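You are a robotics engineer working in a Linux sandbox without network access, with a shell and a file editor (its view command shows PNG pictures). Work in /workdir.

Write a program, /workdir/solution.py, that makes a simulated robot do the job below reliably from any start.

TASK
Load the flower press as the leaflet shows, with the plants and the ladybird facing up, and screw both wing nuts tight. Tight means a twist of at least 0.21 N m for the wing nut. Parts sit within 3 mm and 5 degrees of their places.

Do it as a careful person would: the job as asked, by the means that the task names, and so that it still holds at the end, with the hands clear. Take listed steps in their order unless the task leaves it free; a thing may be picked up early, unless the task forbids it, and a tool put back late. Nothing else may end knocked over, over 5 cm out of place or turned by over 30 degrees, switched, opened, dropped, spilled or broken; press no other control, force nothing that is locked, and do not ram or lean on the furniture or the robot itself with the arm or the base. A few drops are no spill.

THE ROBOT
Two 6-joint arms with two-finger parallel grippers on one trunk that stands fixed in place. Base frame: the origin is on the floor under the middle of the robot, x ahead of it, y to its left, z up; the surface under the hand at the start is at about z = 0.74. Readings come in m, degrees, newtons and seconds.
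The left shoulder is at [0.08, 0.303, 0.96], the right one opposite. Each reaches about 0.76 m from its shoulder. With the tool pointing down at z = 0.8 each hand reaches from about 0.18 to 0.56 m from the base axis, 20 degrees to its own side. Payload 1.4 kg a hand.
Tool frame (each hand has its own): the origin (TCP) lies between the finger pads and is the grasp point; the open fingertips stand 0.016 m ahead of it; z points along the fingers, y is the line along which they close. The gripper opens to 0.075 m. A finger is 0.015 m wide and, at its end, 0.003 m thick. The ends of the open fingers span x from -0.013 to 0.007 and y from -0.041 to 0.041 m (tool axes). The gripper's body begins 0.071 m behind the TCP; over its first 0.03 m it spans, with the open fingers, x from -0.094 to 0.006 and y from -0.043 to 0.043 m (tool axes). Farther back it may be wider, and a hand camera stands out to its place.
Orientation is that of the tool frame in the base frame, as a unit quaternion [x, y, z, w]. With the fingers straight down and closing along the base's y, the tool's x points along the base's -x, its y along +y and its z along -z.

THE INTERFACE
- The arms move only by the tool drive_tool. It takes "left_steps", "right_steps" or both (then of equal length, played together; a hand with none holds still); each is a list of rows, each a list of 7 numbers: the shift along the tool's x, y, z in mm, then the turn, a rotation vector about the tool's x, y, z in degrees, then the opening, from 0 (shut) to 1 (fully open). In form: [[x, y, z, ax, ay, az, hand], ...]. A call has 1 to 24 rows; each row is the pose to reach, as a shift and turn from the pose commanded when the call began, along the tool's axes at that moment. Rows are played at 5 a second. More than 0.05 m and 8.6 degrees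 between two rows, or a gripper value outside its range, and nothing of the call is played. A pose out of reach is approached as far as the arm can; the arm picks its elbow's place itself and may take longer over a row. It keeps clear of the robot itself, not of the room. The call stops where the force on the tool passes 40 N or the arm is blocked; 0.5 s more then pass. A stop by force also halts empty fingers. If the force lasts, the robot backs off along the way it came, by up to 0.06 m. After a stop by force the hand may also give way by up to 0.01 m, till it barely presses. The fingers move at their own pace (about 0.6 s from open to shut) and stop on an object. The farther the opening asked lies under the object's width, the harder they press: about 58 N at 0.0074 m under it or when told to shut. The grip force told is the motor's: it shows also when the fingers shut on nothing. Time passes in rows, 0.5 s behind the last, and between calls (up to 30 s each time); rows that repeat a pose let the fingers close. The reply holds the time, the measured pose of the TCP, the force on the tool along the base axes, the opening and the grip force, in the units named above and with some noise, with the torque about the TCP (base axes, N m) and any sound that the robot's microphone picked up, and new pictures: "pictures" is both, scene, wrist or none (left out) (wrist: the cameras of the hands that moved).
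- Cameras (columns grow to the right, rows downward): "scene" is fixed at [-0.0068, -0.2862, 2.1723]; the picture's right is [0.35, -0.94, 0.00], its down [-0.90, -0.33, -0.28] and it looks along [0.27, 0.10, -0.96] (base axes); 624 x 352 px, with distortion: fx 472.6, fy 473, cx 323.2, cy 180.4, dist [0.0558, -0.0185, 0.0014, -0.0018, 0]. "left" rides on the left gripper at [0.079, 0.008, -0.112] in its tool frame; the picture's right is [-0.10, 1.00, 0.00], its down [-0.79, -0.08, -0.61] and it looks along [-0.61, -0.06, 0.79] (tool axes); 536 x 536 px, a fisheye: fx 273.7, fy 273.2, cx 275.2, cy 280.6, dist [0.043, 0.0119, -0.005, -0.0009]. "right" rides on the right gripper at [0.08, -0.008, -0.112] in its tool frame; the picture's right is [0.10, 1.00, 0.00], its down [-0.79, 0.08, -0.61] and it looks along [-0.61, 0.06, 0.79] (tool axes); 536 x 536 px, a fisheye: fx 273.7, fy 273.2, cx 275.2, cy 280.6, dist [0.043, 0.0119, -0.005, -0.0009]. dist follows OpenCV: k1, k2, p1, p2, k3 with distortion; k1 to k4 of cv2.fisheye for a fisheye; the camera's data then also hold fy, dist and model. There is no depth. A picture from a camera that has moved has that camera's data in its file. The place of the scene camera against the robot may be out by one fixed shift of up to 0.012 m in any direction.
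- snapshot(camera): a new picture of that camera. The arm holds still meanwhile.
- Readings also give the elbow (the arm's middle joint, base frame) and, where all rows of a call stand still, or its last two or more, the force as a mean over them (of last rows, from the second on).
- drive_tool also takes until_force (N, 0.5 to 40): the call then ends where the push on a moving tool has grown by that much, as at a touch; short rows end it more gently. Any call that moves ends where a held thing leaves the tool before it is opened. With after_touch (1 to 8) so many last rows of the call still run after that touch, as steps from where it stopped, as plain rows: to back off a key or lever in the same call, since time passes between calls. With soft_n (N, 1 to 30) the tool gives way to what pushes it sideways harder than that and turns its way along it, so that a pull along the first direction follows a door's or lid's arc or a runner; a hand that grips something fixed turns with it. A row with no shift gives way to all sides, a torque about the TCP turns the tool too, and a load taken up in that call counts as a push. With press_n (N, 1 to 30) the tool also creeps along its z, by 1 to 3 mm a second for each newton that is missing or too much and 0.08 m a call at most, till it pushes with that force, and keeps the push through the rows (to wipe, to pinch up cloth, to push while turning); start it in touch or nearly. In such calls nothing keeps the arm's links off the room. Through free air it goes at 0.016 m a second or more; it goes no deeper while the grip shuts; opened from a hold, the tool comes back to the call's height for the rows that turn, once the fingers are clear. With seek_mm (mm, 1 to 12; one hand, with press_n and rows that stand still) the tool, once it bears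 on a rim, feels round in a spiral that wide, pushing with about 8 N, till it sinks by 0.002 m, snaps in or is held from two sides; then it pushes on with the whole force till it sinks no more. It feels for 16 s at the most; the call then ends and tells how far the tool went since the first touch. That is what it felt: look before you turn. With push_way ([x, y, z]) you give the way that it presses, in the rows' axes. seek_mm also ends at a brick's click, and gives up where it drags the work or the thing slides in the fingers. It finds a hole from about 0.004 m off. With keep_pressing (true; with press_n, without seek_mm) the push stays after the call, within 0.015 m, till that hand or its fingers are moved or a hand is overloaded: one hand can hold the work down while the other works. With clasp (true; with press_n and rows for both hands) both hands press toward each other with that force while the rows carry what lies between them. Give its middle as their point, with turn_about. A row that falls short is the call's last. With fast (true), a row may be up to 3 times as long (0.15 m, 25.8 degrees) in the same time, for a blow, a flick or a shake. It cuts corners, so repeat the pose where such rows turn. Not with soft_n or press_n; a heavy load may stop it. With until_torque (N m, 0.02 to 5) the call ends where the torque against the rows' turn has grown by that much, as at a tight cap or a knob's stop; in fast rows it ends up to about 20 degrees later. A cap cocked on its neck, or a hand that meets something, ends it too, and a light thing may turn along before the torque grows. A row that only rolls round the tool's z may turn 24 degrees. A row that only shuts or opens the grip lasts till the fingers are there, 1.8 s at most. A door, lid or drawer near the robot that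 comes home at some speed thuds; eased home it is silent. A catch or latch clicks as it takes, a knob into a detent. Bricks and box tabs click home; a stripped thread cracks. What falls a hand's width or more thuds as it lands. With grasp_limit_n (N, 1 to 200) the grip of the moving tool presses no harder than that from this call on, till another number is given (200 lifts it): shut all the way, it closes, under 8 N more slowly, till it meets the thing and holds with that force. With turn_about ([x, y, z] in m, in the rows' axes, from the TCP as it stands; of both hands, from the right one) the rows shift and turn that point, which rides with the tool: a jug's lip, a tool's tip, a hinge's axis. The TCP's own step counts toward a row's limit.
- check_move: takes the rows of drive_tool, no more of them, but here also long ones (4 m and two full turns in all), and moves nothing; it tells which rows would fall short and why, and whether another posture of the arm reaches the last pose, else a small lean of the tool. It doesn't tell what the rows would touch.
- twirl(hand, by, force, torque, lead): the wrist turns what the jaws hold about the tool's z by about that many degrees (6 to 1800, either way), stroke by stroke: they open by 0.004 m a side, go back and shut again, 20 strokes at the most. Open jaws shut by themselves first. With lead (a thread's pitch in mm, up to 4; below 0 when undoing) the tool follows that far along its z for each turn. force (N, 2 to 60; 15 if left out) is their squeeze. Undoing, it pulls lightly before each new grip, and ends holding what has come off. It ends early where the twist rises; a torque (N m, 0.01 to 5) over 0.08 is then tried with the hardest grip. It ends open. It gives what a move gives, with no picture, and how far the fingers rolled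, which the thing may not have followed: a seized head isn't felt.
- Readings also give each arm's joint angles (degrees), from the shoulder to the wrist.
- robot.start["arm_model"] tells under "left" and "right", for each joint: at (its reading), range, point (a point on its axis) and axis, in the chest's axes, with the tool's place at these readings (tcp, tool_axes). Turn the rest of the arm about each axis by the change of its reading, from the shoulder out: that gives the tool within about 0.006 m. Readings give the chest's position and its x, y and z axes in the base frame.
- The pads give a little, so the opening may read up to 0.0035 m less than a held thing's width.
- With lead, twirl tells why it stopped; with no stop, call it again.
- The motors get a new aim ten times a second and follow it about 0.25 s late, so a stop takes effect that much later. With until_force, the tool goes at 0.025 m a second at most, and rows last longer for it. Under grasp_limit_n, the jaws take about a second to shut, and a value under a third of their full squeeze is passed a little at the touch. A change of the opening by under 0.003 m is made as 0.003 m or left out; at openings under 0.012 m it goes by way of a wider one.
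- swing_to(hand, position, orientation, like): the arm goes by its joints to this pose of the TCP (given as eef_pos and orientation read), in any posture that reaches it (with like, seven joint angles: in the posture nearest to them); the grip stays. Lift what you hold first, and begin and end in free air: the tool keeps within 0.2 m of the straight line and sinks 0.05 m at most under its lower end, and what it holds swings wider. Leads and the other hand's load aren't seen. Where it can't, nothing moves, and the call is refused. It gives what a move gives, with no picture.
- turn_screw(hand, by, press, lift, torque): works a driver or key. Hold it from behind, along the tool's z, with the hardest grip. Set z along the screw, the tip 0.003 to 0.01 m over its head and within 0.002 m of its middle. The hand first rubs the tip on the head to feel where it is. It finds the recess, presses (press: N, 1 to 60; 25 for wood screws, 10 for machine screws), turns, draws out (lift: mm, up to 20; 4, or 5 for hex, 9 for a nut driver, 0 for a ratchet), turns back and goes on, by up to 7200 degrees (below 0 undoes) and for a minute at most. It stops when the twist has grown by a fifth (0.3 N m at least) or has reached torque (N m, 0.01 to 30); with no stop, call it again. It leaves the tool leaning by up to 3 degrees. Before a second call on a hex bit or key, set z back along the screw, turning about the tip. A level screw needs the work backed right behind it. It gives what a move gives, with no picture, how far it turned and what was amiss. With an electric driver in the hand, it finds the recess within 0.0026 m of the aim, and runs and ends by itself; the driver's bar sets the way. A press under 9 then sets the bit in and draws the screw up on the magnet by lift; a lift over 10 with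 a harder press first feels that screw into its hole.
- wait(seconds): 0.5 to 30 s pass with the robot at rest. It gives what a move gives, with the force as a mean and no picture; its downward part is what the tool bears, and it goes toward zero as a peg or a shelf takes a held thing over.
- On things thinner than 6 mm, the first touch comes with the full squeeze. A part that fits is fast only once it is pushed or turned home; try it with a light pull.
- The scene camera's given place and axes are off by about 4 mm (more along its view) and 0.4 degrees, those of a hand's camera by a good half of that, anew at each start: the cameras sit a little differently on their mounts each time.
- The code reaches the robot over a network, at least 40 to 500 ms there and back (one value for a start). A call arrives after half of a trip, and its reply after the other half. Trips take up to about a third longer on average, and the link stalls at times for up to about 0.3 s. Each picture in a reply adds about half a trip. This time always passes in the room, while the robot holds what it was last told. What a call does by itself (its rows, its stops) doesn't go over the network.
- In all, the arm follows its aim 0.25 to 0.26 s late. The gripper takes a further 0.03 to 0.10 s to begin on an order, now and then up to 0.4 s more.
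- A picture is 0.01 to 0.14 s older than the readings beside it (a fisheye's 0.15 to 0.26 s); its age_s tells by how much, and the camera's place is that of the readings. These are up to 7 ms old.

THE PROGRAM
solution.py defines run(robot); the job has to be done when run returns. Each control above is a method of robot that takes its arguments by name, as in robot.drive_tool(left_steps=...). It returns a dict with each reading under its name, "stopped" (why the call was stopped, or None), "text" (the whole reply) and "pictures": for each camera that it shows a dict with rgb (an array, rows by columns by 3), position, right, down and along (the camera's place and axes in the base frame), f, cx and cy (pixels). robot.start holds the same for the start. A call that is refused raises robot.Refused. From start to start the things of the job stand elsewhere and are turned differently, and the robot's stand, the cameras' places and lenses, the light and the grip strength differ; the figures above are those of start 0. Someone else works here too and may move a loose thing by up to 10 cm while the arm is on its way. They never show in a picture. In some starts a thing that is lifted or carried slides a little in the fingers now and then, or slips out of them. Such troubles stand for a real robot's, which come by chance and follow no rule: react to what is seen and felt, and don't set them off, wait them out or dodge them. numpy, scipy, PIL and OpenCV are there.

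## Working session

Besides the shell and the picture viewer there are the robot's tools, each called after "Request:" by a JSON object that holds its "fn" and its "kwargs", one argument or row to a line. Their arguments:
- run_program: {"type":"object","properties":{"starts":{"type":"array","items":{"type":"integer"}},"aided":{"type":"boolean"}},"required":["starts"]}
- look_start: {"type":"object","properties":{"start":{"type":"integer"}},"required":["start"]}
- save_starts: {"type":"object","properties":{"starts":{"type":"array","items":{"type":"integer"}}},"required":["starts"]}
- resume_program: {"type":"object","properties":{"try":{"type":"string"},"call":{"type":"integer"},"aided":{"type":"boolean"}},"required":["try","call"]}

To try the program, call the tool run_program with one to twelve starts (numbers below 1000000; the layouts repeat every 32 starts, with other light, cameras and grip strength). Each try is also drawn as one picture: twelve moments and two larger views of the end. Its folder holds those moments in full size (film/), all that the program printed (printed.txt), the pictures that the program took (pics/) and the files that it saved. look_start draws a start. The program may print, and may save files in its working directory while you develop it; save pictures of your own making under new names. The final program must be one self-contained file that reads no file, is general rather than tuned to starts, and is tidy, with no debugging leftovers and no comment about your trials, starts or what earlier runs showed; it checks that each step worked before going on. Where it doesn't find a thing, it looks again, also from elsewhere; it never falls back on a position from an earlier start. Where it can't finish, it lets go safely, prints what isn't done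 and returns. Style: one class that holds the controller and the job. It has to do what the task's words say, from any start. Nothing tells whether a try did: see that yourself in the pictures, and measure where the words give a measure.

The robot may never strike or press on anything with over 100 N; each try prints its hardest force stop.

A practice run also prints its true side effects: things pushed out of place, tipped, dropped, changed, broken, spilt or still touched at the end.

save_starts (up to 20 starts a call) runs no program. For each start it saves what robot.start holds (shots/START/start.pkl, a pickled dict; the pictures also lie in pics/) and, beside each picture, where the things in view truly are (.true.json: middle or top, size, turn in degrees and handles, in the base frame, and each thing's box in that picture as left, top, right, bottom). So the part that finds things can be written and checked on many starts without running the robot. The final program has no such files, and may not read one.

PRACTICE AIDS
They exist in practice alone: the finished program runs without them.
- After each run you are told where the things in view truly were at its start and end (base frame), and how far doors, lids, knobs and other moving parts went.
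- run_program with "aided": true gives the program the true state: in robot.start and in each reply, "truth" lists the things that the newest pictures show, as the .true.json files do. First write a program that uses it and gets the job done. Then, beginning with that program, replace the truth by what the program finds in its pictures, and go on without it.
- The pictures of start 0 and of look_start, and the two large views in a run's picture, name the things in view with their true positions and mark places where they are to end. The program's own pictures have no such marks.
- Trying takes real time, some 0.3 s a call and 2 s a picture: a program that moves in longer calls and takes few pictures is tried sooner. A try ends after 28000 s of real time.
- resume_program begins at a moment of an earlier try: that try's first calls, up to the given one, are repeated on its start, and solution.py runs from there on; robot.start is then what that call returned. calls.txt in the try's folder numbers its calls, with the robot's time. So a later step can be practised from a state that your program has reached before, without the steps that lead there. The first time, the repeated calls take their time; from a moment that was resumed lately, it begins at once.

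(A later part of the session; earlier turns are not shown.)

View /workdir/view/a.jpg

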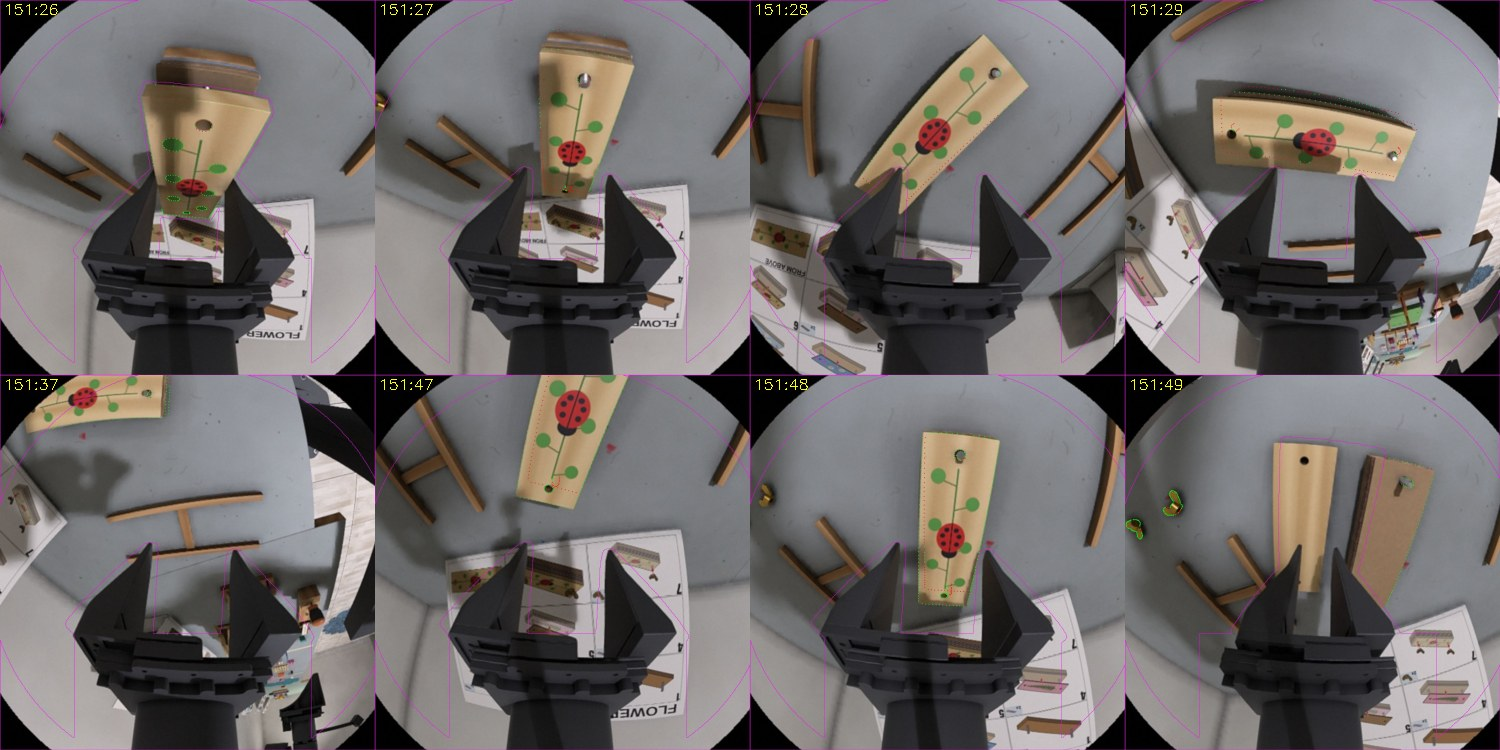

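```bash
cd /workdir && wc -l src/* && cat src/a_geometry.py src/b_vision.py
```

```text
   231 src/a_geometry.py
   434 src/b_vision.py
   478 src/c_control.py
    81 src/d_survey.py
   431 src/e_sheets.py
   261 src/f_nuts.py
   364 src/g_screw.py
  2280 total
"""Loads the flower press with the right hand and screws its two wing nuts tight.

The hand's camera finds every part. Its pictures also calibrate the arm, whose readings are
several degrees off, and every step is checked in a new picture before the next one begins.
Lengths are in metres, angles in degrees, poses are 4 x 4 matrices in the base frame.
"""
import itertools
from functools import partial
from types import SimpleNamespace

import cv2
import numpy as np
from scipy.spatial.transform import Rotation

# The parts. A slab's frame lies in the middle of its underside, with x through both holes.
TABLE = 0.74
LENGTH, WIDTH = 0.165, 0.054
HOLE_X, HOLE_RADIUS = 0.068, 0.00375
BOLT_RADIUS, BOLT_TOP, STACK_FOOT = 0.003, 0.045, 0.014
REST_HEIGHT = 0.012
THICKNESS = {"base": 0.012, "daisy": 0.003, "fern": 0.003, "card": 0.004, "ladybird": 0.009}
LEAFLET = ("daisy", "card", "fern", "card", "ladybird")
NAMES = {"base": "press", "daisy": "daisy blotter", "fern": "fern blotter", "card": "corrugated card",
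         "ladybird": "ladybird board"}
# Points of the table to look at: x, y, distance, turn of the hand, lean of the hand.
SURVEY = ((0.40, -0.30, 0.32, 0, 0), (0.44, -0.50, 0.30, -30, 10), (0.52, -0.30, 0.32, 0, 20),
          (0.46, -0.08, 0.30, 30, 10), (0.36, -0.28, 0.30, 70, 0), (0.36, -0.32, 0.30, -70, 0))
# Colours as (log R/G, log B/G) against the grey table.
COLOUR = {"base": (0.29, -0.354), "daisy": (-0.18, 0.14), "fern": (0.285, 0.04),
          "card": (0.215, -0.245), "ladybird": (0.158, -0.295)}
COLOUR_SPREAD = 0.17
# The round leaves printed on the ladybird board, with the ladybird's head toward -x.
LEAVES, LEAF_RADIUS = [(-0.04827 + 0.01986 * k, -0.0141 * (-1) ** k) for k in range(6)], 0.0056
# A wing nut's frame lies under its hub, with x along the wings. WING is one wing's outline in x and z.
HUB_RADIUS, HUB_HEIGHT, WING_SPAN, WING_GRIP = 0.0067, 0.0082, 0.032, 0.013
WING = np.array([(6.1, 0.9), (9.8, 2.5), (16.25, 10.8), (15.85, 15.5), (14.35, 17.6), (11.3, 17.8), (9.1, 16.7),
                 (5.5, 8.3)]) / 1000
NUT_PARTS = [np.array([(HUB_RADIUS * np.cos(a), HUB_RADIUS * np.sin(a), z)
                       for a in np.arange(16) * np.pi / 8 for z in (0, HUB_HEIGHT)]),
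             *(np.array([(side * x, y, z) for x, z in WING for y in (-0.00117, 0.00117)]) for side in (-1, 1))]
NUT_POINTS, NUT_MIDDLE = np.concatenate(NUT_PARTS), np.array([0, 0, 0.009])

# The right arm.
ARM_FOOT = np.array([0.06, -0.3, 0.96])
ARM_LENGTH = 0.5162
WRIST_TO_TCP = np.array([0.044, 0.0, 0.1663])
JOINT_LOW = np.array([-148.0, -88.0, 20.0, -88.0, 2.0, -118.0])
JOINT_HIGH = np.array([173.0, 118.0, 175.0, 88.0, 178.0, 118.0])
FLANGE = np.array([[0.0, 0, 1], [0, 1, 0], [-1, 0, 0]])
DOWN = np.diag([-1.0, 1, -1])
FULL_OPENING = 0.075
FINGERTIP = 0.016
TIP_CORNERS = np.array([(-0.013, 0, FINGERTIP), (0.005, 0, FINGERTIP)])
SHEET_OPENING, SHEET_SQUEEZE = 0.067, 15
NUT_OPENING, NUT_SQUEEZE = 0.046, 30
STROKE_OPENING, STROKE_SQUEEZE = 0.044, 60
# Pressing down on a nut keeps the press from turning with it: forces in N, the twist asked for in N m.
LIGHT_PRESS, RUN_PRESS, TIGHT_PRESS, TIGHT = 4, 18, 29, 0.21
# The least that the wrist's own friction adds to a twist, and over how many steps a tight nut must bear it.
WRIST_FRICTION, HARD_STEPS = 0.08, 7
# A nut that rests on the board seems, by its shadow, to lie this much lower.
GAUGE_SINK = 0.0008
# Leaning by this much puts the wrist right over a nut, so that the arm stays still while the hand turns.
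SCREW_LEAN = -15
# The joints' stiffness in N m per degree.
STIFFNESS = np.array([1.4, 1.4, 1.4, 0.7, 0.175, 0.175])


# ---------------------------------------------------------------- poses and kinematics

def rot(axis, angle):
    c, s = np.cos(np.radians(angle)), np.sin(np.radians(angle))
    if axis == "x":
        return np.array([[1, 0, 0], [0, c, -s], [0, s, c]])
    if axis == "y":
        return np.array([[c, 0, s], [0, 1, 0], [-s, 0, c]])
    return np.array([[c, -s, 0], [s, c, 0], [0, 0, 1]])


def pose(rotation=None, position=(0, 0, 0)):
    T = np.eye(4)
    if rotation is not None:
        T[:3, :3] = rotation
    T[:3, 3] = position
    return T


def shift(x=0.0, y=0.0, z=0.0):
    return pose(None, (x, y, z))


def inverse(T):
    return pose(T[:3, :3].T, -T[:3, :3].T @ T[:3, 3])


def transform(T, points):
    return np.asarray(points) @ T[:3, :3].T + T[:3, 3]


def twist(x):
    """The pose for a rotation vector in radians followed by a shift."""
    return pose(cv2.Rodrigues(np.array(x[:3], float))[0], x[3:])


def untwist(T):
    return np.r_[Rotation.from_matrix(T[:3, :3]).as_rotvec(), T[:3, 3]]


def heading(T):
    return np.degrees(np.arctan2(T[1, 0], T[0, 0]))


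def bearing(point):
    return np.degrees(np.arctan2(point[1] - ARM_FOOT[1], point[0] - ARM_FOOT[0]))


def reach_of(point):
    return np.hypot(point[0] - ARM_FOOT[0], point[1] - ARM_FOOT[1])


def tilt(T):
    return np.degrees(np.arccos(np.clip(T[2, 2], -1, 1)))


def swing_of(in_tool):
    """The lean of the hand at which a nut that lies so in it is upright."""
    return np.degrees(np.arctan2(in_tool[0, 2], -in_tool[2, 2]))


def wrap(angle, period=360.0):
    return (angle + period / 2) % period - period / 2


def spiral(attempt):
    """How far beside its aim an attempt feels for a hole: the first two go for the aim itself."""
    return 0.0009 * np.sqrt(max(attempt - 1, 0)) * np.array([np.cos(2.4 * attempt), np.sin(2.4 * attempt), 0])


def arm_points(q):
    """Shoulder, elbow, forearm end and wrist centre, and the tool's pose, at joint angles q."""
    plane = rot("z", q[0])
    forearm = q[1] + q[2] - 90
    shoulder = ARM_FOOT + plane @ [0.02, 0, 0]
    elbow = shoulder + plane @ rot("y", q[1]) @ [0, 0, 0.264]
    end = elbow + plane @ rot("y", forearm) @ [0.245, 0, 0.06]
    last = plane @ rot("y", forearm + q[3])
    wrist = end + 0.074 * last[:, 0]
    R = last @ rot("z", 90 - q[4]) @ rot("x", q[5]) @ FLANGE
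    return (shoulder, elbow, end, wrist), pose(R, wrist + R @ WRIST_TO_TCP)


def forward(q):
    return arm_points(q)[1]


def backward(T):
    """The joint angles of a tool pose, or None where it is too far away."""
    w = T[:3, 3] - T[:3, :3] @ WRIST_TO_TCP - ARM_FOOT
    q1 = np.degrees(np.arctan2(w[1], w[0]))
    M = rot("z", -q1) @ T[:3, :3] @ FLANGE.T
    pitch = np.degrees(np.arctan2(-M[2, 0], M[0, 0]))
    lean = np.degrees(np.arcsin(np.clip(M[1, 0], -1, 1)))
    N = rot("z", -lean) @ rot("y", -pitch) @ M
    r = np.hypot(w[0], w[1]) - 0.02 - 0.074 * np.cos(np.radians(pitch))
    z = w[2] + 0.074 * np.sin(np.radians(pitch))
    upper, lower = 0.264, np.hypot(0.245, 0.06)
    cosine = (r * r + z * z - upper ** 2 - lower ** 2) / (2 * upper * lower)
    if abs(cosine) > 1:
        return None
    bend = np.arccos(cosine)
    q2 = np.degrees(np.arctan2(r, z) - np.arctan2(lower * np.sin(bend), upper + lower * cosine))
    q3 = np.degrees(bend + np.arctan2(0.06, 0.245))
    q6 = np.degrees(np.arctan2(N[2, 1], N[1, 1]))
    return np.array([q1, q2, q3, pitch - (q2 + q3 - 90), 90 - lean, q6])


def arm_span(T):
    """The line from the shoulder to the forearm's end at a tool pose."""
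    wrist = T[:3, 3] - T[:3, :3] @ WRIST_TO_TCP - ARM_FOOT
    outward = wrist * [1, 1, 0] / np.hypot(wrist[0], wrist[1])
    last = outward * (outward @ T[:3, 2]) + [0, 0, T[2, 2]]
    return wrist - 0.02 * outward - 0.074 * last / np.linalg.norm(last)


def joint_margin(q):
    return -99.0 if q is None else min((q - JOINT_LOW).min(), (JOINT_HIGH - q).min())


def gravity_torques(q):
    """Roughly what the arm's weight puts on each joint, in N m."""
    (shoulder, elbow, end, wrist), T = arm_points(q)
    side = rot("z", q[0])[:, 1]
    lean_axis = np.cross(side, wrist - end) / 0.074
    masses = ((1.0, (shoulder + elbow) / 2), (1.0, (elbow + end) / 2),
              (0.45, 0.3 * end + 0.7 * wrist), (1.0, wrist + 0.048 * T[:3, 2]))
    torques = np.zeros(6)
    for j, (point, axis) in enumerate(((shoulder, side), (elbow, side), (end, side), (wrist, lean_axis))):
        lever = sum(mass * (centre - point) for mass, centre in masses[j:])
        torques[j + 1] = 9.81 * (lever[0] * axis[1] - lever[1] * axis[0])
    return torques


def jacobian(function, x, step, columns=None):
    """A function's value and its numerical derivative."""
    value = function(x)
    J = np.zeros((len(value), len(x)))
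    for k in range(len(x)) if columns is None else columns:
        moved = x.copy()
        moved[k] += step
        J[:, k] = (function(moved) - value) / step
    return value, J


def read_tool(reply):
    return pose(Rotation.from_quat(reply["right_orientation"]).as_matrix(), reply["right_eef_pos"])


def read_joints(reply):
    """The joint angles that agree best with all the rounded readings of a reply."""
    told, tool = np.delete(reply["right_joint angles"], 2), read_tool(reply)

    def misfit(q):
        points, T = arm_points(q)
        error = untwist(inverse(tool) @ T)
        return np.r_[(q - told) / 0.04, error[:3] / 7e-4, error[3:] / 7e-5,
                     (points[1] - reply["right_elbow"]) / 2e-4]

    error, J = jacobian(misfit, told, 1e-3)
    return told - np.linalg.lstsq(J, error, rcond=None)[0]


# ---------------------------------------------------------------- pictures

def project(view, points):
    """The pixels of points given in the fisheye camera's frame."""
    radius = np.hypot(points[..., 0], points[..., 1])
    angle = np.arctan2(radius, points[..., 2])
    a2, k = angle * angle, view.dist
    scale = angle * (1 + a2 * (k[0] + a2 * (k[1] + a2 * (k[2] + a2 * k[3])))) / np.maximum(radius, 1e-12)
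    return points[..., :2] * scale[..., None] * view.focal + view.centre


def sample(image, pixels, mode=cv2.INTER_LINEAR, border=0):
    pixels = np.asarray(pixels, np.float32)
    grid = pixels.reshape(-1, pixels.shape[-2], 2)
    values = cv2.remap(image, grid[..., 0], grid[..., 1], mode,
                       borderMode=cv2.BORDER_CONSTANT, borderValue=border)
    return values.reshape(pixels.shape[:-1] + image.shape[2:])


def is_hidden(view, pixels):
    return sample(view.hidden, pixels, cv2.INTER_NEAREST, 1) > 0


def hide(view, corners, margin):
    """Marks the pixels of a convex body, given by its corners in the camera's frame, as hidden."""
    share = np.linspace(0, 1, 9)[:, None, None, None]
    points = corners[None, :, None] * share + corners[None, None, :] * (1 - share)
    outline = cv2.convexHull(np.round(project(view, points.reshape(-1, 3))).astype(np.int32))
    cv2.fillConvexPoly(view.hidden, outline, 1)
    cv2.polylines(view.hidden, [outline], True, 1, 2 * margin + 1)


def make_view(picture, mount, opening):
    """A picture with its colours and with the pixels that the hand itself covers."""
    rgb = np.asarray(picture["rgb"], np.float32)
    smooth = np.log(cv2.GaussianBlur(rgb, (0, 0), 1.0) + 6)
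    view = SimpleNamespace(
        focal=np.array([picture["f"], picture["fy"]]), centre=np.array([picture["cx"], picture["cy"]]),
        dist=np.array(picture["dist"]), image=cv2.GaussianBlur(rgb, (0, 0), 0.6),
        colour=np.ascontiguousarray(smooth[..., ::2] - smooth[..., 1:2]))
    rows, columns = np.mgrid[:rgb.shape[0], :rgb.shape[1]]
    across, down = (columns - view.centre[0]) / view.focal[0], (rows - view.centre[1]) / view.focal[1]
    view.hidden = ((np.hypot(across, down) > 1.067) | ((down > 0.32) & (abs(across) < 0.62))).astype(np.uint8)
    finger = np.array([(0.001, 0, 0.016), (-0.008, 0, 0.016), (0.001, 0.004, 0.016), (0.006, 0, -0.005),
                       (-0.085, 0, -0.066), (0.006, 0, -0.066), (0.006, 0.028, -0.066),
                       (0.006, 0.022, -0.045), (0.006, 0.008, -0.01)]) + [0, opening / 2, 0]
    for side in (-1, 1):
        hide(view, transform(inverse(mount), finger * [1, side, 1]), 5)
    return view


def plan_view(view, height, centre, size, pitch):
    """The picture laid out on a level plane: grid points, their pixels, and which are seen."""
    xs, ys = (c + np.arange(-s / 2, s / 2, pitch) for c, s in zip(centre, size))
    points = np.dstack([*np.meshgrid(xs, ys), np.full((len(ys), len(xs)), height)])
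    pixels = project(view, transform(inverse(view.camera), points))
    rays = points - view.camera[:3, 3]
    steep = np.hypot(rays[..., 0], rays[..., 1]) < -2.2 * rays[..., 2]
    return points, pixels, steep & ~is_hidden(view, pixels)


def table_grey(view, fallback):
    """The table's colour in this picture: the commonest colour that is nearly grey."""
    _, pixels, seen = plan_view(view, TABLE, (0.5, -0.3), (0.5, 0.7), 0.005)
    colours = sample(view.colour, pixels)[seen]
    grey = np.array(fallback, float)
    for reach in (0.16, 0.1, 0.06):
        near = np.linalg.norm(colours - grey, axis=1) < reach
        if near.sum() < 100:
            break
        grey = np.median(colours[near], axis=0)
    return grey


def slab_candidates(view, target, height):
    """Rough poses of slab-sized rectangles at a height, of a target colour or of any, each with its colour."""
    pitch = 0.003
    points, pixels, seen = plan_view(view, TABLE + height, (0.48, -0.29), (0.72, 0.96), pitch)
    colours = sample(view.colour, pixels) - view.grey
    coloured = np.linalg.norm(colours, axis=2) > 0.12
    if target is not None:
        coloured &= np.linalg.norm(colours - target, axis=2) < 0.11
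    coloured = coloured.astype(np.float32)
    coloured = cv2.morphologyEx(coloured, cv2.MORPH_CLOSE, np.ones((3, 3), np.uint8))
    signed = ((2 * coloured - 1) * seen).astype(np.float32)
    xs, ys = np.meshgrid(*[np.arange(-35, 36) * pitch] * 2)
    angles = np.arange(-180, 0, 5)
    scores = []
    for angle in angles:
        c, s = np.cos(np.radians(angle)), np.sin(np.radians(angle))
        outside = np.maximum(abs(c * xs + s * ys) - LENGTH / 2, abs(c * ys - s * xs) - WIDTH / 2)
        inner, rim = outside < -0.003, (outside > 0.005) & (outside < 0.016)
        kernel = (inner / inner.sum() - rim / rim.sum()) / 2
        scores.append(cv2.filter2D(signed, -1, kernel.astype(np.float32), borderType=cv2.BORDER_CONSTANT))
    best, which = np.max(scores, axis=0), np.argmax(scores, axis=0)
    found = []
    while best.max() > 0.4 and len(found) < 8:
        at = np.unravel_index(best.argmax(), best.shape)
        T = pose(rot("z", angles[which[at]]), (*points[at][:2], TABLE))
        local = abs(transform(inverse(T), points))
        inner = (local[..., 0] < LENGTH / 2 - 0.008) & (local[..., 1] < WIDTH / 2 - 0.005) & seen
        best[(local[..., 0] < 0.1) & (local[..., 1] < 0.03)] = 0
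        if inner.sum() > 100:
            found.append((T, main_colour(colours[inner])))
    return found


def main_colour(colours):
    centre = np.median(colours, axis=0)
    for _ in range(2):
        distance = np.linalg.norm(colours - centre, axis=1)
< truncated lines 352-374 >
... / length
        outward = np.array([along[1], -along[0], 0])
        facing = (eye[:2] - a) @ outward[:2]
        side_pixels = (focal * facing * (top - bottom) / np.hypot(facing, eye[2] - top)
                       / np.linalg.norm(eye - [*(a + b) / 2, top]))
        if facing <= 0:
            levels = [(top, 0.3)]
        elif not fine:
            levels = [(max(bottom, 0), 0.5)]
        elif bottom < 0 and side_pixels < 3.5:
            levels = [(top, 0.3 + side_pixels)]
        elif bottom < 0:
            levels = [(top, 1.5), (bottom, 1.5)]
        elif side_pixels < 3.5:
            levels = [((bottom + top) / 2, 0.3 + side_pixels)]
        else:
            levels = [(bottom, 0.6), (top, 0.45)]
        for z, sigma in levels:
            edges.append(straight_edge([*(a + 0.002 * along), z], [*(b - 0.002 * along), z],
                                       outward, int(length / 0.004), sigma))
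    return edges


def hole_outlines(top):
    return [round_edge((x, 0, top), HOLE_RADIUS, np.arange(14) * np.pi / 7, 0.25) for x in (-HOLE_X, HOLE_X)]


def leaf_outlines(top, facing):
    inward = np.array([1, 1, 1, 1, 1, 1, -1, -1, -1, 1])
    return [round_edge((facing * x, facing * y, top), LEAF_RADIUS, np.arange(18) * np.pi / 9, 0.25) * inward
            for x, y in LEAVES]


def bolt_outline(eye, x, bottom):
    toward = eye[:2] - [x, 0]
    bearing, distance = np.arctan2(toward[1], toward[0]), np.linalg.norm(toward)
    top = BOLT_TOP - 0.0008
    count = int(min(8, distance * (top - bottom) / (eye[2] - bottom) / 0.0015))
    if count < 1 or distance < 2 * BOLT_RADIUS:
        return [round_edge((x, 0, top), BOLT_RADIUS, np.arange(12) * np.pi / 6, 0.3)]
    edges = [round_edge((x, 0, top), BOLT_RADIUS, bearing + np.pi + np.linspace(-1.3, 1.3, 7), 0.3)]
    for side in (-1, 1):
        angle = bearing + side * np.arccos(BOLT_RADIUS / distance)
        outward = np.array([np.cos(angle), np.sin(angle), 0])
        foot = [x, 0, 0] + BOLT_RADIUS * outward
        edges.append(straight_edge(foot + [0, 0, bottom + 0.002], foot + [0, 0, top], outward, count, 0.3))
    return edges


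def find_edges(view, T, edges, reach, likeness):
    """Looks across each model edge for the nearest strong edge: its pixel, normal and weight."""
    points = transform(T, edges[:, :3])
    pixels = project(view, points)
    along = project(view, transform(T, edges[:, :3] + 1e-4 * edges[:, 3:6])) - pixels
    along /= np.linalg.norm(along, axis=1, keepdims=True) + 1e-12
    normal = along[:, ::-1] * [-1, 1]
    outward = project(view, transform(T, edges[:, :3] + 1e-4 * edges[:, 6:9])) - pixels
    normal *= np.where((outward * normal).sum(1) < 0, -1, 1)[:, None]
    step = 0.25 if likeness is None else 0.5
    offsets = np.arange(-reach, reach + 0.01, step)
    probes = pixels[:, None] + offsets[None, :, None] * normal[:, None]
    if likeness is None:
        change = sum(side * sample(view.image, probes + (0.6 * side * normal + k * along)[:, None], cv2.INTER_CUBIC)
                     for side in (-1, 1) for k in (-0.5, 0.5)) / 2
        light = change.mean(2, keepdims=True)
        strength = np.linalg.norm(0.5 * light + 2 * (change - light), axis=2)
    else:
        strength = 20 * sum(-np.sign(k) * sample(likeness, probes + (k * normal)[:, None])
                            for k in (-2.5, -1, 1, 2.5))
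    hidden = is_hidden(view, probes)
    peak = np.zeros(strength.shape, bool)
    peak[:, 1:-1] = (strength[:, 1:-1] >= strength[:, :-2]) & (strength[:, 1:-1] > strength[:, 2:])
    merit = np.where(peak & ~hidden, strength, 0) * np.exp(-0.5 * (offsets / (0.8 * reach)) ** 2)
    rows, k = np.arange(len(edges)), np.clip(merit.argmax(1), 1, len(offsets) - 2)
    before, at, after = strength[rows, k - 1], strength[rows, k], strength[rows, k + 1]
    offset = offsets[k] + step * np.clip((before - after) / np.minimum(2 * (before - 2 * at + after), -1e-6), -0.5, 0.5)
    seen = ~hidden[:, len(offsets) // 2] & (points[:, 2] > 0)
    weight = np.where(seen & (merit[rows, k] > 0), at * at / (at * at + 36), 0)
    return pixels + offset[:, None] * normal, normal, weight, seen


def fit_edges(view, prior, doubt, model, likeness, reaches):
    """Fits a body's pose in the camera's frame to its edges, first by colour, then finely.

    doubt is the covariance of the prior pose, model gives the edges as seen from an eye.
    """
    T, trust = prior.copy(), np.linalg.inv(doubt)
    for reach, fine in [(reach, False) for reach in reaches] + [(2.5, True), (2, True), (1.5, True)]:
        edges = np.concatenate(model(inverse(T)[:3, 3], fine))
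        found, normal, weight, seen = find_edges(view, T, edges, reach, None if fine else likeness)
        sigma = edges[:, 9] if fine else np.ones(len(edges))
        for scale in (3, 3, 1.5, 1.5, 1.5):
            points = transform(T, edges[:, :3])
            pixels = project(view, points)
            slope = np.stack([((project(view, points + 1e-5 * axis) - pixels) * normal).sum(1) / 1e-5
                              for axis in T[:3, :3].T], axis=1)
            J = np.c_[np.cross(edges[:, :3], slope), slope]
            error = ((found - pixels) * normal).sum(1)
            width = scale * (sigma if fine else max(0.7, reach / 5))
            weighted = J.T * (weight / (1 + (error / width) ** 2) / (2 * sigma) ** 2)
            information = weighted @ J
            T = T @ twist(np.linalg.solve(information + trust, weighted @ error - trust @ untwist(inverse(prior) @ T)))
    good = (weight > 0.3) & (abs(error) < np.maximum(0.7, sigma))
    expected = seen & ((weight > 0.3) | (sigma < 1.5))
    return SimpleNamespace(pose=T, information=information, edges=edges, good=good, seen=seen,
                           score=good.sum() / max(expected.sum(), 0.7 * seen.sum(), 1))


def face_colour(view, T, height):
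    """The main colour of a slab's top and the share that a pattern covers, or None where too little shows."""
    xs, ys = np.meshgrid(np.linspace(-0.075, 0.075, 31), np.linspace(-0.022, 0.022, 9))
    points = transform(T, np.dstack([xs, ys, np.full(xs.shape, height)]))
    pixels = project(view, points)
    seen = ~is_hidden(view, pixels) & (points[..., 2] > 0)
    if seen.sum() < 40:
        return None
    colours = sample(view.colour, pixels)[seen] - view.grey
    colour = main_colour(colours)
    return colour, (abs(colours[:, 0] - colour[0]) > 0.25).mean()


def colour_likeness(view, colour):
    distance = ((view.colour - view.grey - colour) ** 2).sum(2) / (0.45 ** 2 * (colour @ colour))
    return np.exp(-0.5 * distance).astype(np.float32)


def mark_brass(view):
    """Adds to a view how much each pixel looks like brass, whether dull or washed out by glare."""
    red, blue = np.moveaxis(view.colour - view.grey, 2, 0)
    hue = red / np.maximum(-blue, 0.1)
    dull = np.clip((-blue - 0.28) / 0.27, 0, 1) * np.clip((0.27 - abs(hue - 0.32)) / 0.12, 0, 1)
    r, g, b = np.moveaxis(view.image, 2, 0)
    glare = np.clip((r - 225) / 15, 0, 1) * np.clip((g - b - 8) / 12, 0, 1) * np.clip((0.5 * (g - b) - (r - g)) / 6, 0, 1)
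    view.brass = np.maximum(dull, glare).astype(np.float32)
    view.brass_border, view.shown_border = np.pad(view.brass, 200), np.pad(1 - view.hidden, 200)


def nut_outline(eye, fine=True):
    """Edge points of a wing nut's silhouette as seen from eye."""
    sight = (NUT_MIDDLE - eye) / np.linalg.norm(NUT_MIDDLE - eye)
    across = np.linalg.svd(sight[None])[2][1:]

    def flatten(points):
        return (1000 * (points - eye) @ across.T / ((points - eye) @ sight)[:, None]).astype(np.float32)

    hulls = [part[cv2.convexHull(flatten(part), returnPoints=False)[:, 0]] for part in NUT_PARTS]
    edges = []
    for hull in hulls:
        sides = np.roll(hull, -1, axis=0) - hull
        lengths = np.linalg.norm(np.cross(sides, sight), axis=1) + 1e-9
        marks = np.arange(0.0005, lengths.sum(), 0.001)
        k = np.searchsorted(np.cumsum(lengths), marks)
        points = hull[k] + sides[k] * (1 - (np.cumsum(lengths)[k] - marks) / lengths[k])[:, None]
        along = sides[k] / np.linalg.norm(sides[k], axis=1, keepdims=True)
        outward = np.cross(along, sight)
        outward *= np.sign(((points - hull.mean(0)) * outward).sum(1))[:, None]
        others = [flatten(other) for other in hulls if other is not hull]
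        free = [all(cv2.pointPolygonTest(other, tuple(map(float, u)), True) < -2 for other in others)
                for u in flatten(points)]
        edges.append(np.c_[points, along, outward, np.full(len(k), 0.45)][free])
    return edges


def nut_rests():
    """The ways in which a wing nut can lie on a table, as poses about its middle."""
    rests = []
    for tipped, roll, turns in ((0, 0, 180), (90, -18, 360), (90, 0, 360), (90, 18, 360), (121, 0, 360), (180, 0, 180)):
        for angle in range(0, turns, 12):
            R = rot("z", angle) @ rot("x", tipped) @ rot("z", roll)
            rests.append(pose(R, [*-(R @ NUT_MIDDLE)[:2], -(NUT_POINTS @ R[2]).min()]))
    return rests


NUT_RESTS = nut_rests()


def nut_match(view, T, slide=False):
    """How well a nut at T, in the camera's frame, covers the brass round it, and by how many pixels it is off."""
    parts = [project(view, transform(T, part)) for part in NUT_PARTS]
    corner = np.round(parts[0].mean(0)).astype(int) - 64
    size = np.ptp(np.concatenate(parts), axis=0).max()

    def draw(offset):
        mask = np.zeros((128, 128), np.uint8)
        for part in parts:
            cv2.fillConvexPoly(mask, cv2.convexHull(np.round((part + offset - corner) * 16).astype(np.int32)), 1, shift=4)
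        return mask

    window = np.s_[corner[1] + 200:corner[1] + 328, corner[0] + 200:corner[0] + 328]
    brass, shown = view.brass_border[window], view.shown_border[window]
    if brass.shape != (128, 128):
        return 0.0, np.zeros(2)
    mask, offset = draw(0) * shown, np.zeros(2)
    near = brass * cv2.dilate(mask, np.ones((int(size / 5) * 2 + 1,) * 2, np.uint8)) * shown
    if slide and mask.any() and near.any():
        centres = [np.array([m["m10"], m["m01"]]) / m["m00"] for m in map(cv2.moments, (near, mask))]
        offset = centres[0] - centres[1]
        mask = draw(offset) * shown
    both = (near * mask).sum()
    return both / max(near.sum() + mask.sum() - both, 1), offset


def ray(view, pixel):
    """The direction of a pixel in the camera's frame."""
    flat = (pixel - view.centre) / view.focal
    angles = np.linspace(0, 1.4, 50)
    radii = angles * np.polyval([*view.dist[::-1], 1], angles ** 2)
    angle = np.interp(np.linalg.norm(flat), radii, angles)
    return np.array([*flat * np.sin(angle) / max(np.linalg.norm(flat), 1e-9), np.cos(angle)])


def fit_nut(view, T, doubt, reaches=(4, 3)):
    """Fits a nut near the pose T in the camera's frame; doubt is about the nut's middle."""
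    lever = np.eye(6)
    lever[3, 1], lever[4, 0] = -NUT_MIDDLE[2], NUT_MIDDLE[2]
    fit = fit_edges(view, T, lever @ doubt @ lever.T, nut_outline, view.brass, reaches)
    fit.match = nut_match(view, fit.pose)[0]
    return fit


def brass_spots(view, level):
    """Where nut-sized patches of brass would lie if they lay on a level plane; a large one may be two nuts."""
    mask = cv2.morphologyEx((view.brass > 0.4).astype(np.uint8), cv2.MORPH_CLOSE, np.ones((5, 5), np.uint8))
    count, labels, stats, centres = cv2.connectedComponentsWithStats(mask * (1 - view.hidden))
    eye, spots = view.camera[:3, 3], []

    def on_plane(pixel):
        way = view.camera[:3, :3] @ ray(view, pixel)
        return eye + way * (level + 0.008 - eye[2]) / min(way[2], -0.01)

    for k in range(1, count):
        spot = on_plane(centres[k])
        scale = np.linalg.norm(spot - eye) / view.focal[0]
        area, size = stats[k, 4] * scale ** 2, stats[k, 2:4].max() * scale
        if not in_plain_sight(view, spot) or area < 6e-5 or size < 0.013:
            continue
        if area < 6e-4 and size < 0.05:
            spots.append(spot)
        if 4e-4 < area < 1.2e-3 and size < 0.08:
            pixels = np.argwhere(labels == k)[:, ::-1] - centres[k]
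            half = pixels @ np.linalg.eigh(pixels.T @ pixels)[1][:, 1] > 0
            spots += [on_plane(centres[k] + pixels[part].mean(0)) for part in (half, ~half)]
    return spots


def in_plain_sight(view, point):
    sight = point - view.camera[:3, 3]
    distance = np.linalg.norm(sight)
    return distance < (0.42 if sight[2] < -0.45 * distance else 0.18)


def lying_nut(view, spot):
    """Fits a nut whose middle is near a spot, trying every way in which it can lie."""
    to_camera, guesses = inverse(view.camera), []
    scale = np.linalg.norm(spot - view.camera[:3, 3]) / view.focal[0]
    slope = jacobian(lambda xy: project(view, transform(to_camera, [*xy, spot[2]])), spot[:2].copy(), scale)[1]
    for rest in NUT_RESTS:
        T = shift(*spot - [0, 0, 0.008]) @ rest
        score, offset = nut_match(view, to_camera @ T, slide=True)
        guesses.append((score, shift(*np.linalg.solve(slope, offset)) @ T))
    fits = []
    for _, T in sorted(guesses, key=lambda guess: -guess[0])[:5]:
        axes = np.kron(np.eye(2), T[:3, :3].T)
        doubt = axes @ pose_doubt([2, 2, 12], [0.003, 0.003, 0.001]) @ axes.T
        doubt[2, 2] += np.radians(8) ** 2
        fits.append(fit_nut(view, to_camera @ T, doubt, (3,)))
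    return max(fits, key=lambda fit: fit.match + 0.5 * fit.score)


def pose_doubt(turn, move):
    return np.diag(np.r_[np.radians(turn) * np.ones(3), move * np.ones(3)] ** 2)


def slab_points(count, margin=0.0):
    """Points along the long edges and the middle line of a slab's underside."""
    return np.array([(x, y, 0) for x in np.linspace(-1, 1, count) * (LENGTH / 2 + margin)
                     for y in np.linspace(-1, 1, 3) * (WIDTH / 2 + margin)])


def hand_points(opening, count=9):
    """Points on the hand's surface in the tool's frame."""
    share = np.linspace(0, 1, count)[:, None] ** 2
    lines = []
    for side in (-1, 1):
        for inner, outer in ((0, 0), (0.004, 0.026)):
            a, b = side * (opening / 2 + inner), side * (opening / 2 + outer)
            lines += [(corner + [0, a, 0], (x, b, -0.066)) for corner, x in zip(TIP_CORNERS, (-0.088, 0.008))]
    for x, y, z in ((-0.094, 0.05, -0.071), (0.008, 0.05, -0.071), (-0.094, 0.05, -0.11), (0.05, 0.03, -0.085),
                    (0.075, 0.025, -0.09), (0.1, 0.025, -0.11), (0.105, 0.025, -0.135)):
        lines += [((x, 0, z), (x, -y, z)), ((x, 0, z), (x, y, z))]
    return np.concatenate([np.array(a) + share * np.subtract(b, a) for a, b in lines])


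def box_distance(box, points):
    """The distance of points from a box that stands on the table, given as pose, half sizes and top."""
    T, half_length, half_width, top = box
    local = transform(inverse(T), points)
    gaps = np.c_[abs(local[:, 0]) - half_length, abs(local[:, 1]) - half_width, points[:, 2] - top]
    return np.linalg.norm(np.maximum(gaps, 0), axis=1) + np.minimum(gaps.max(1), 0)
```

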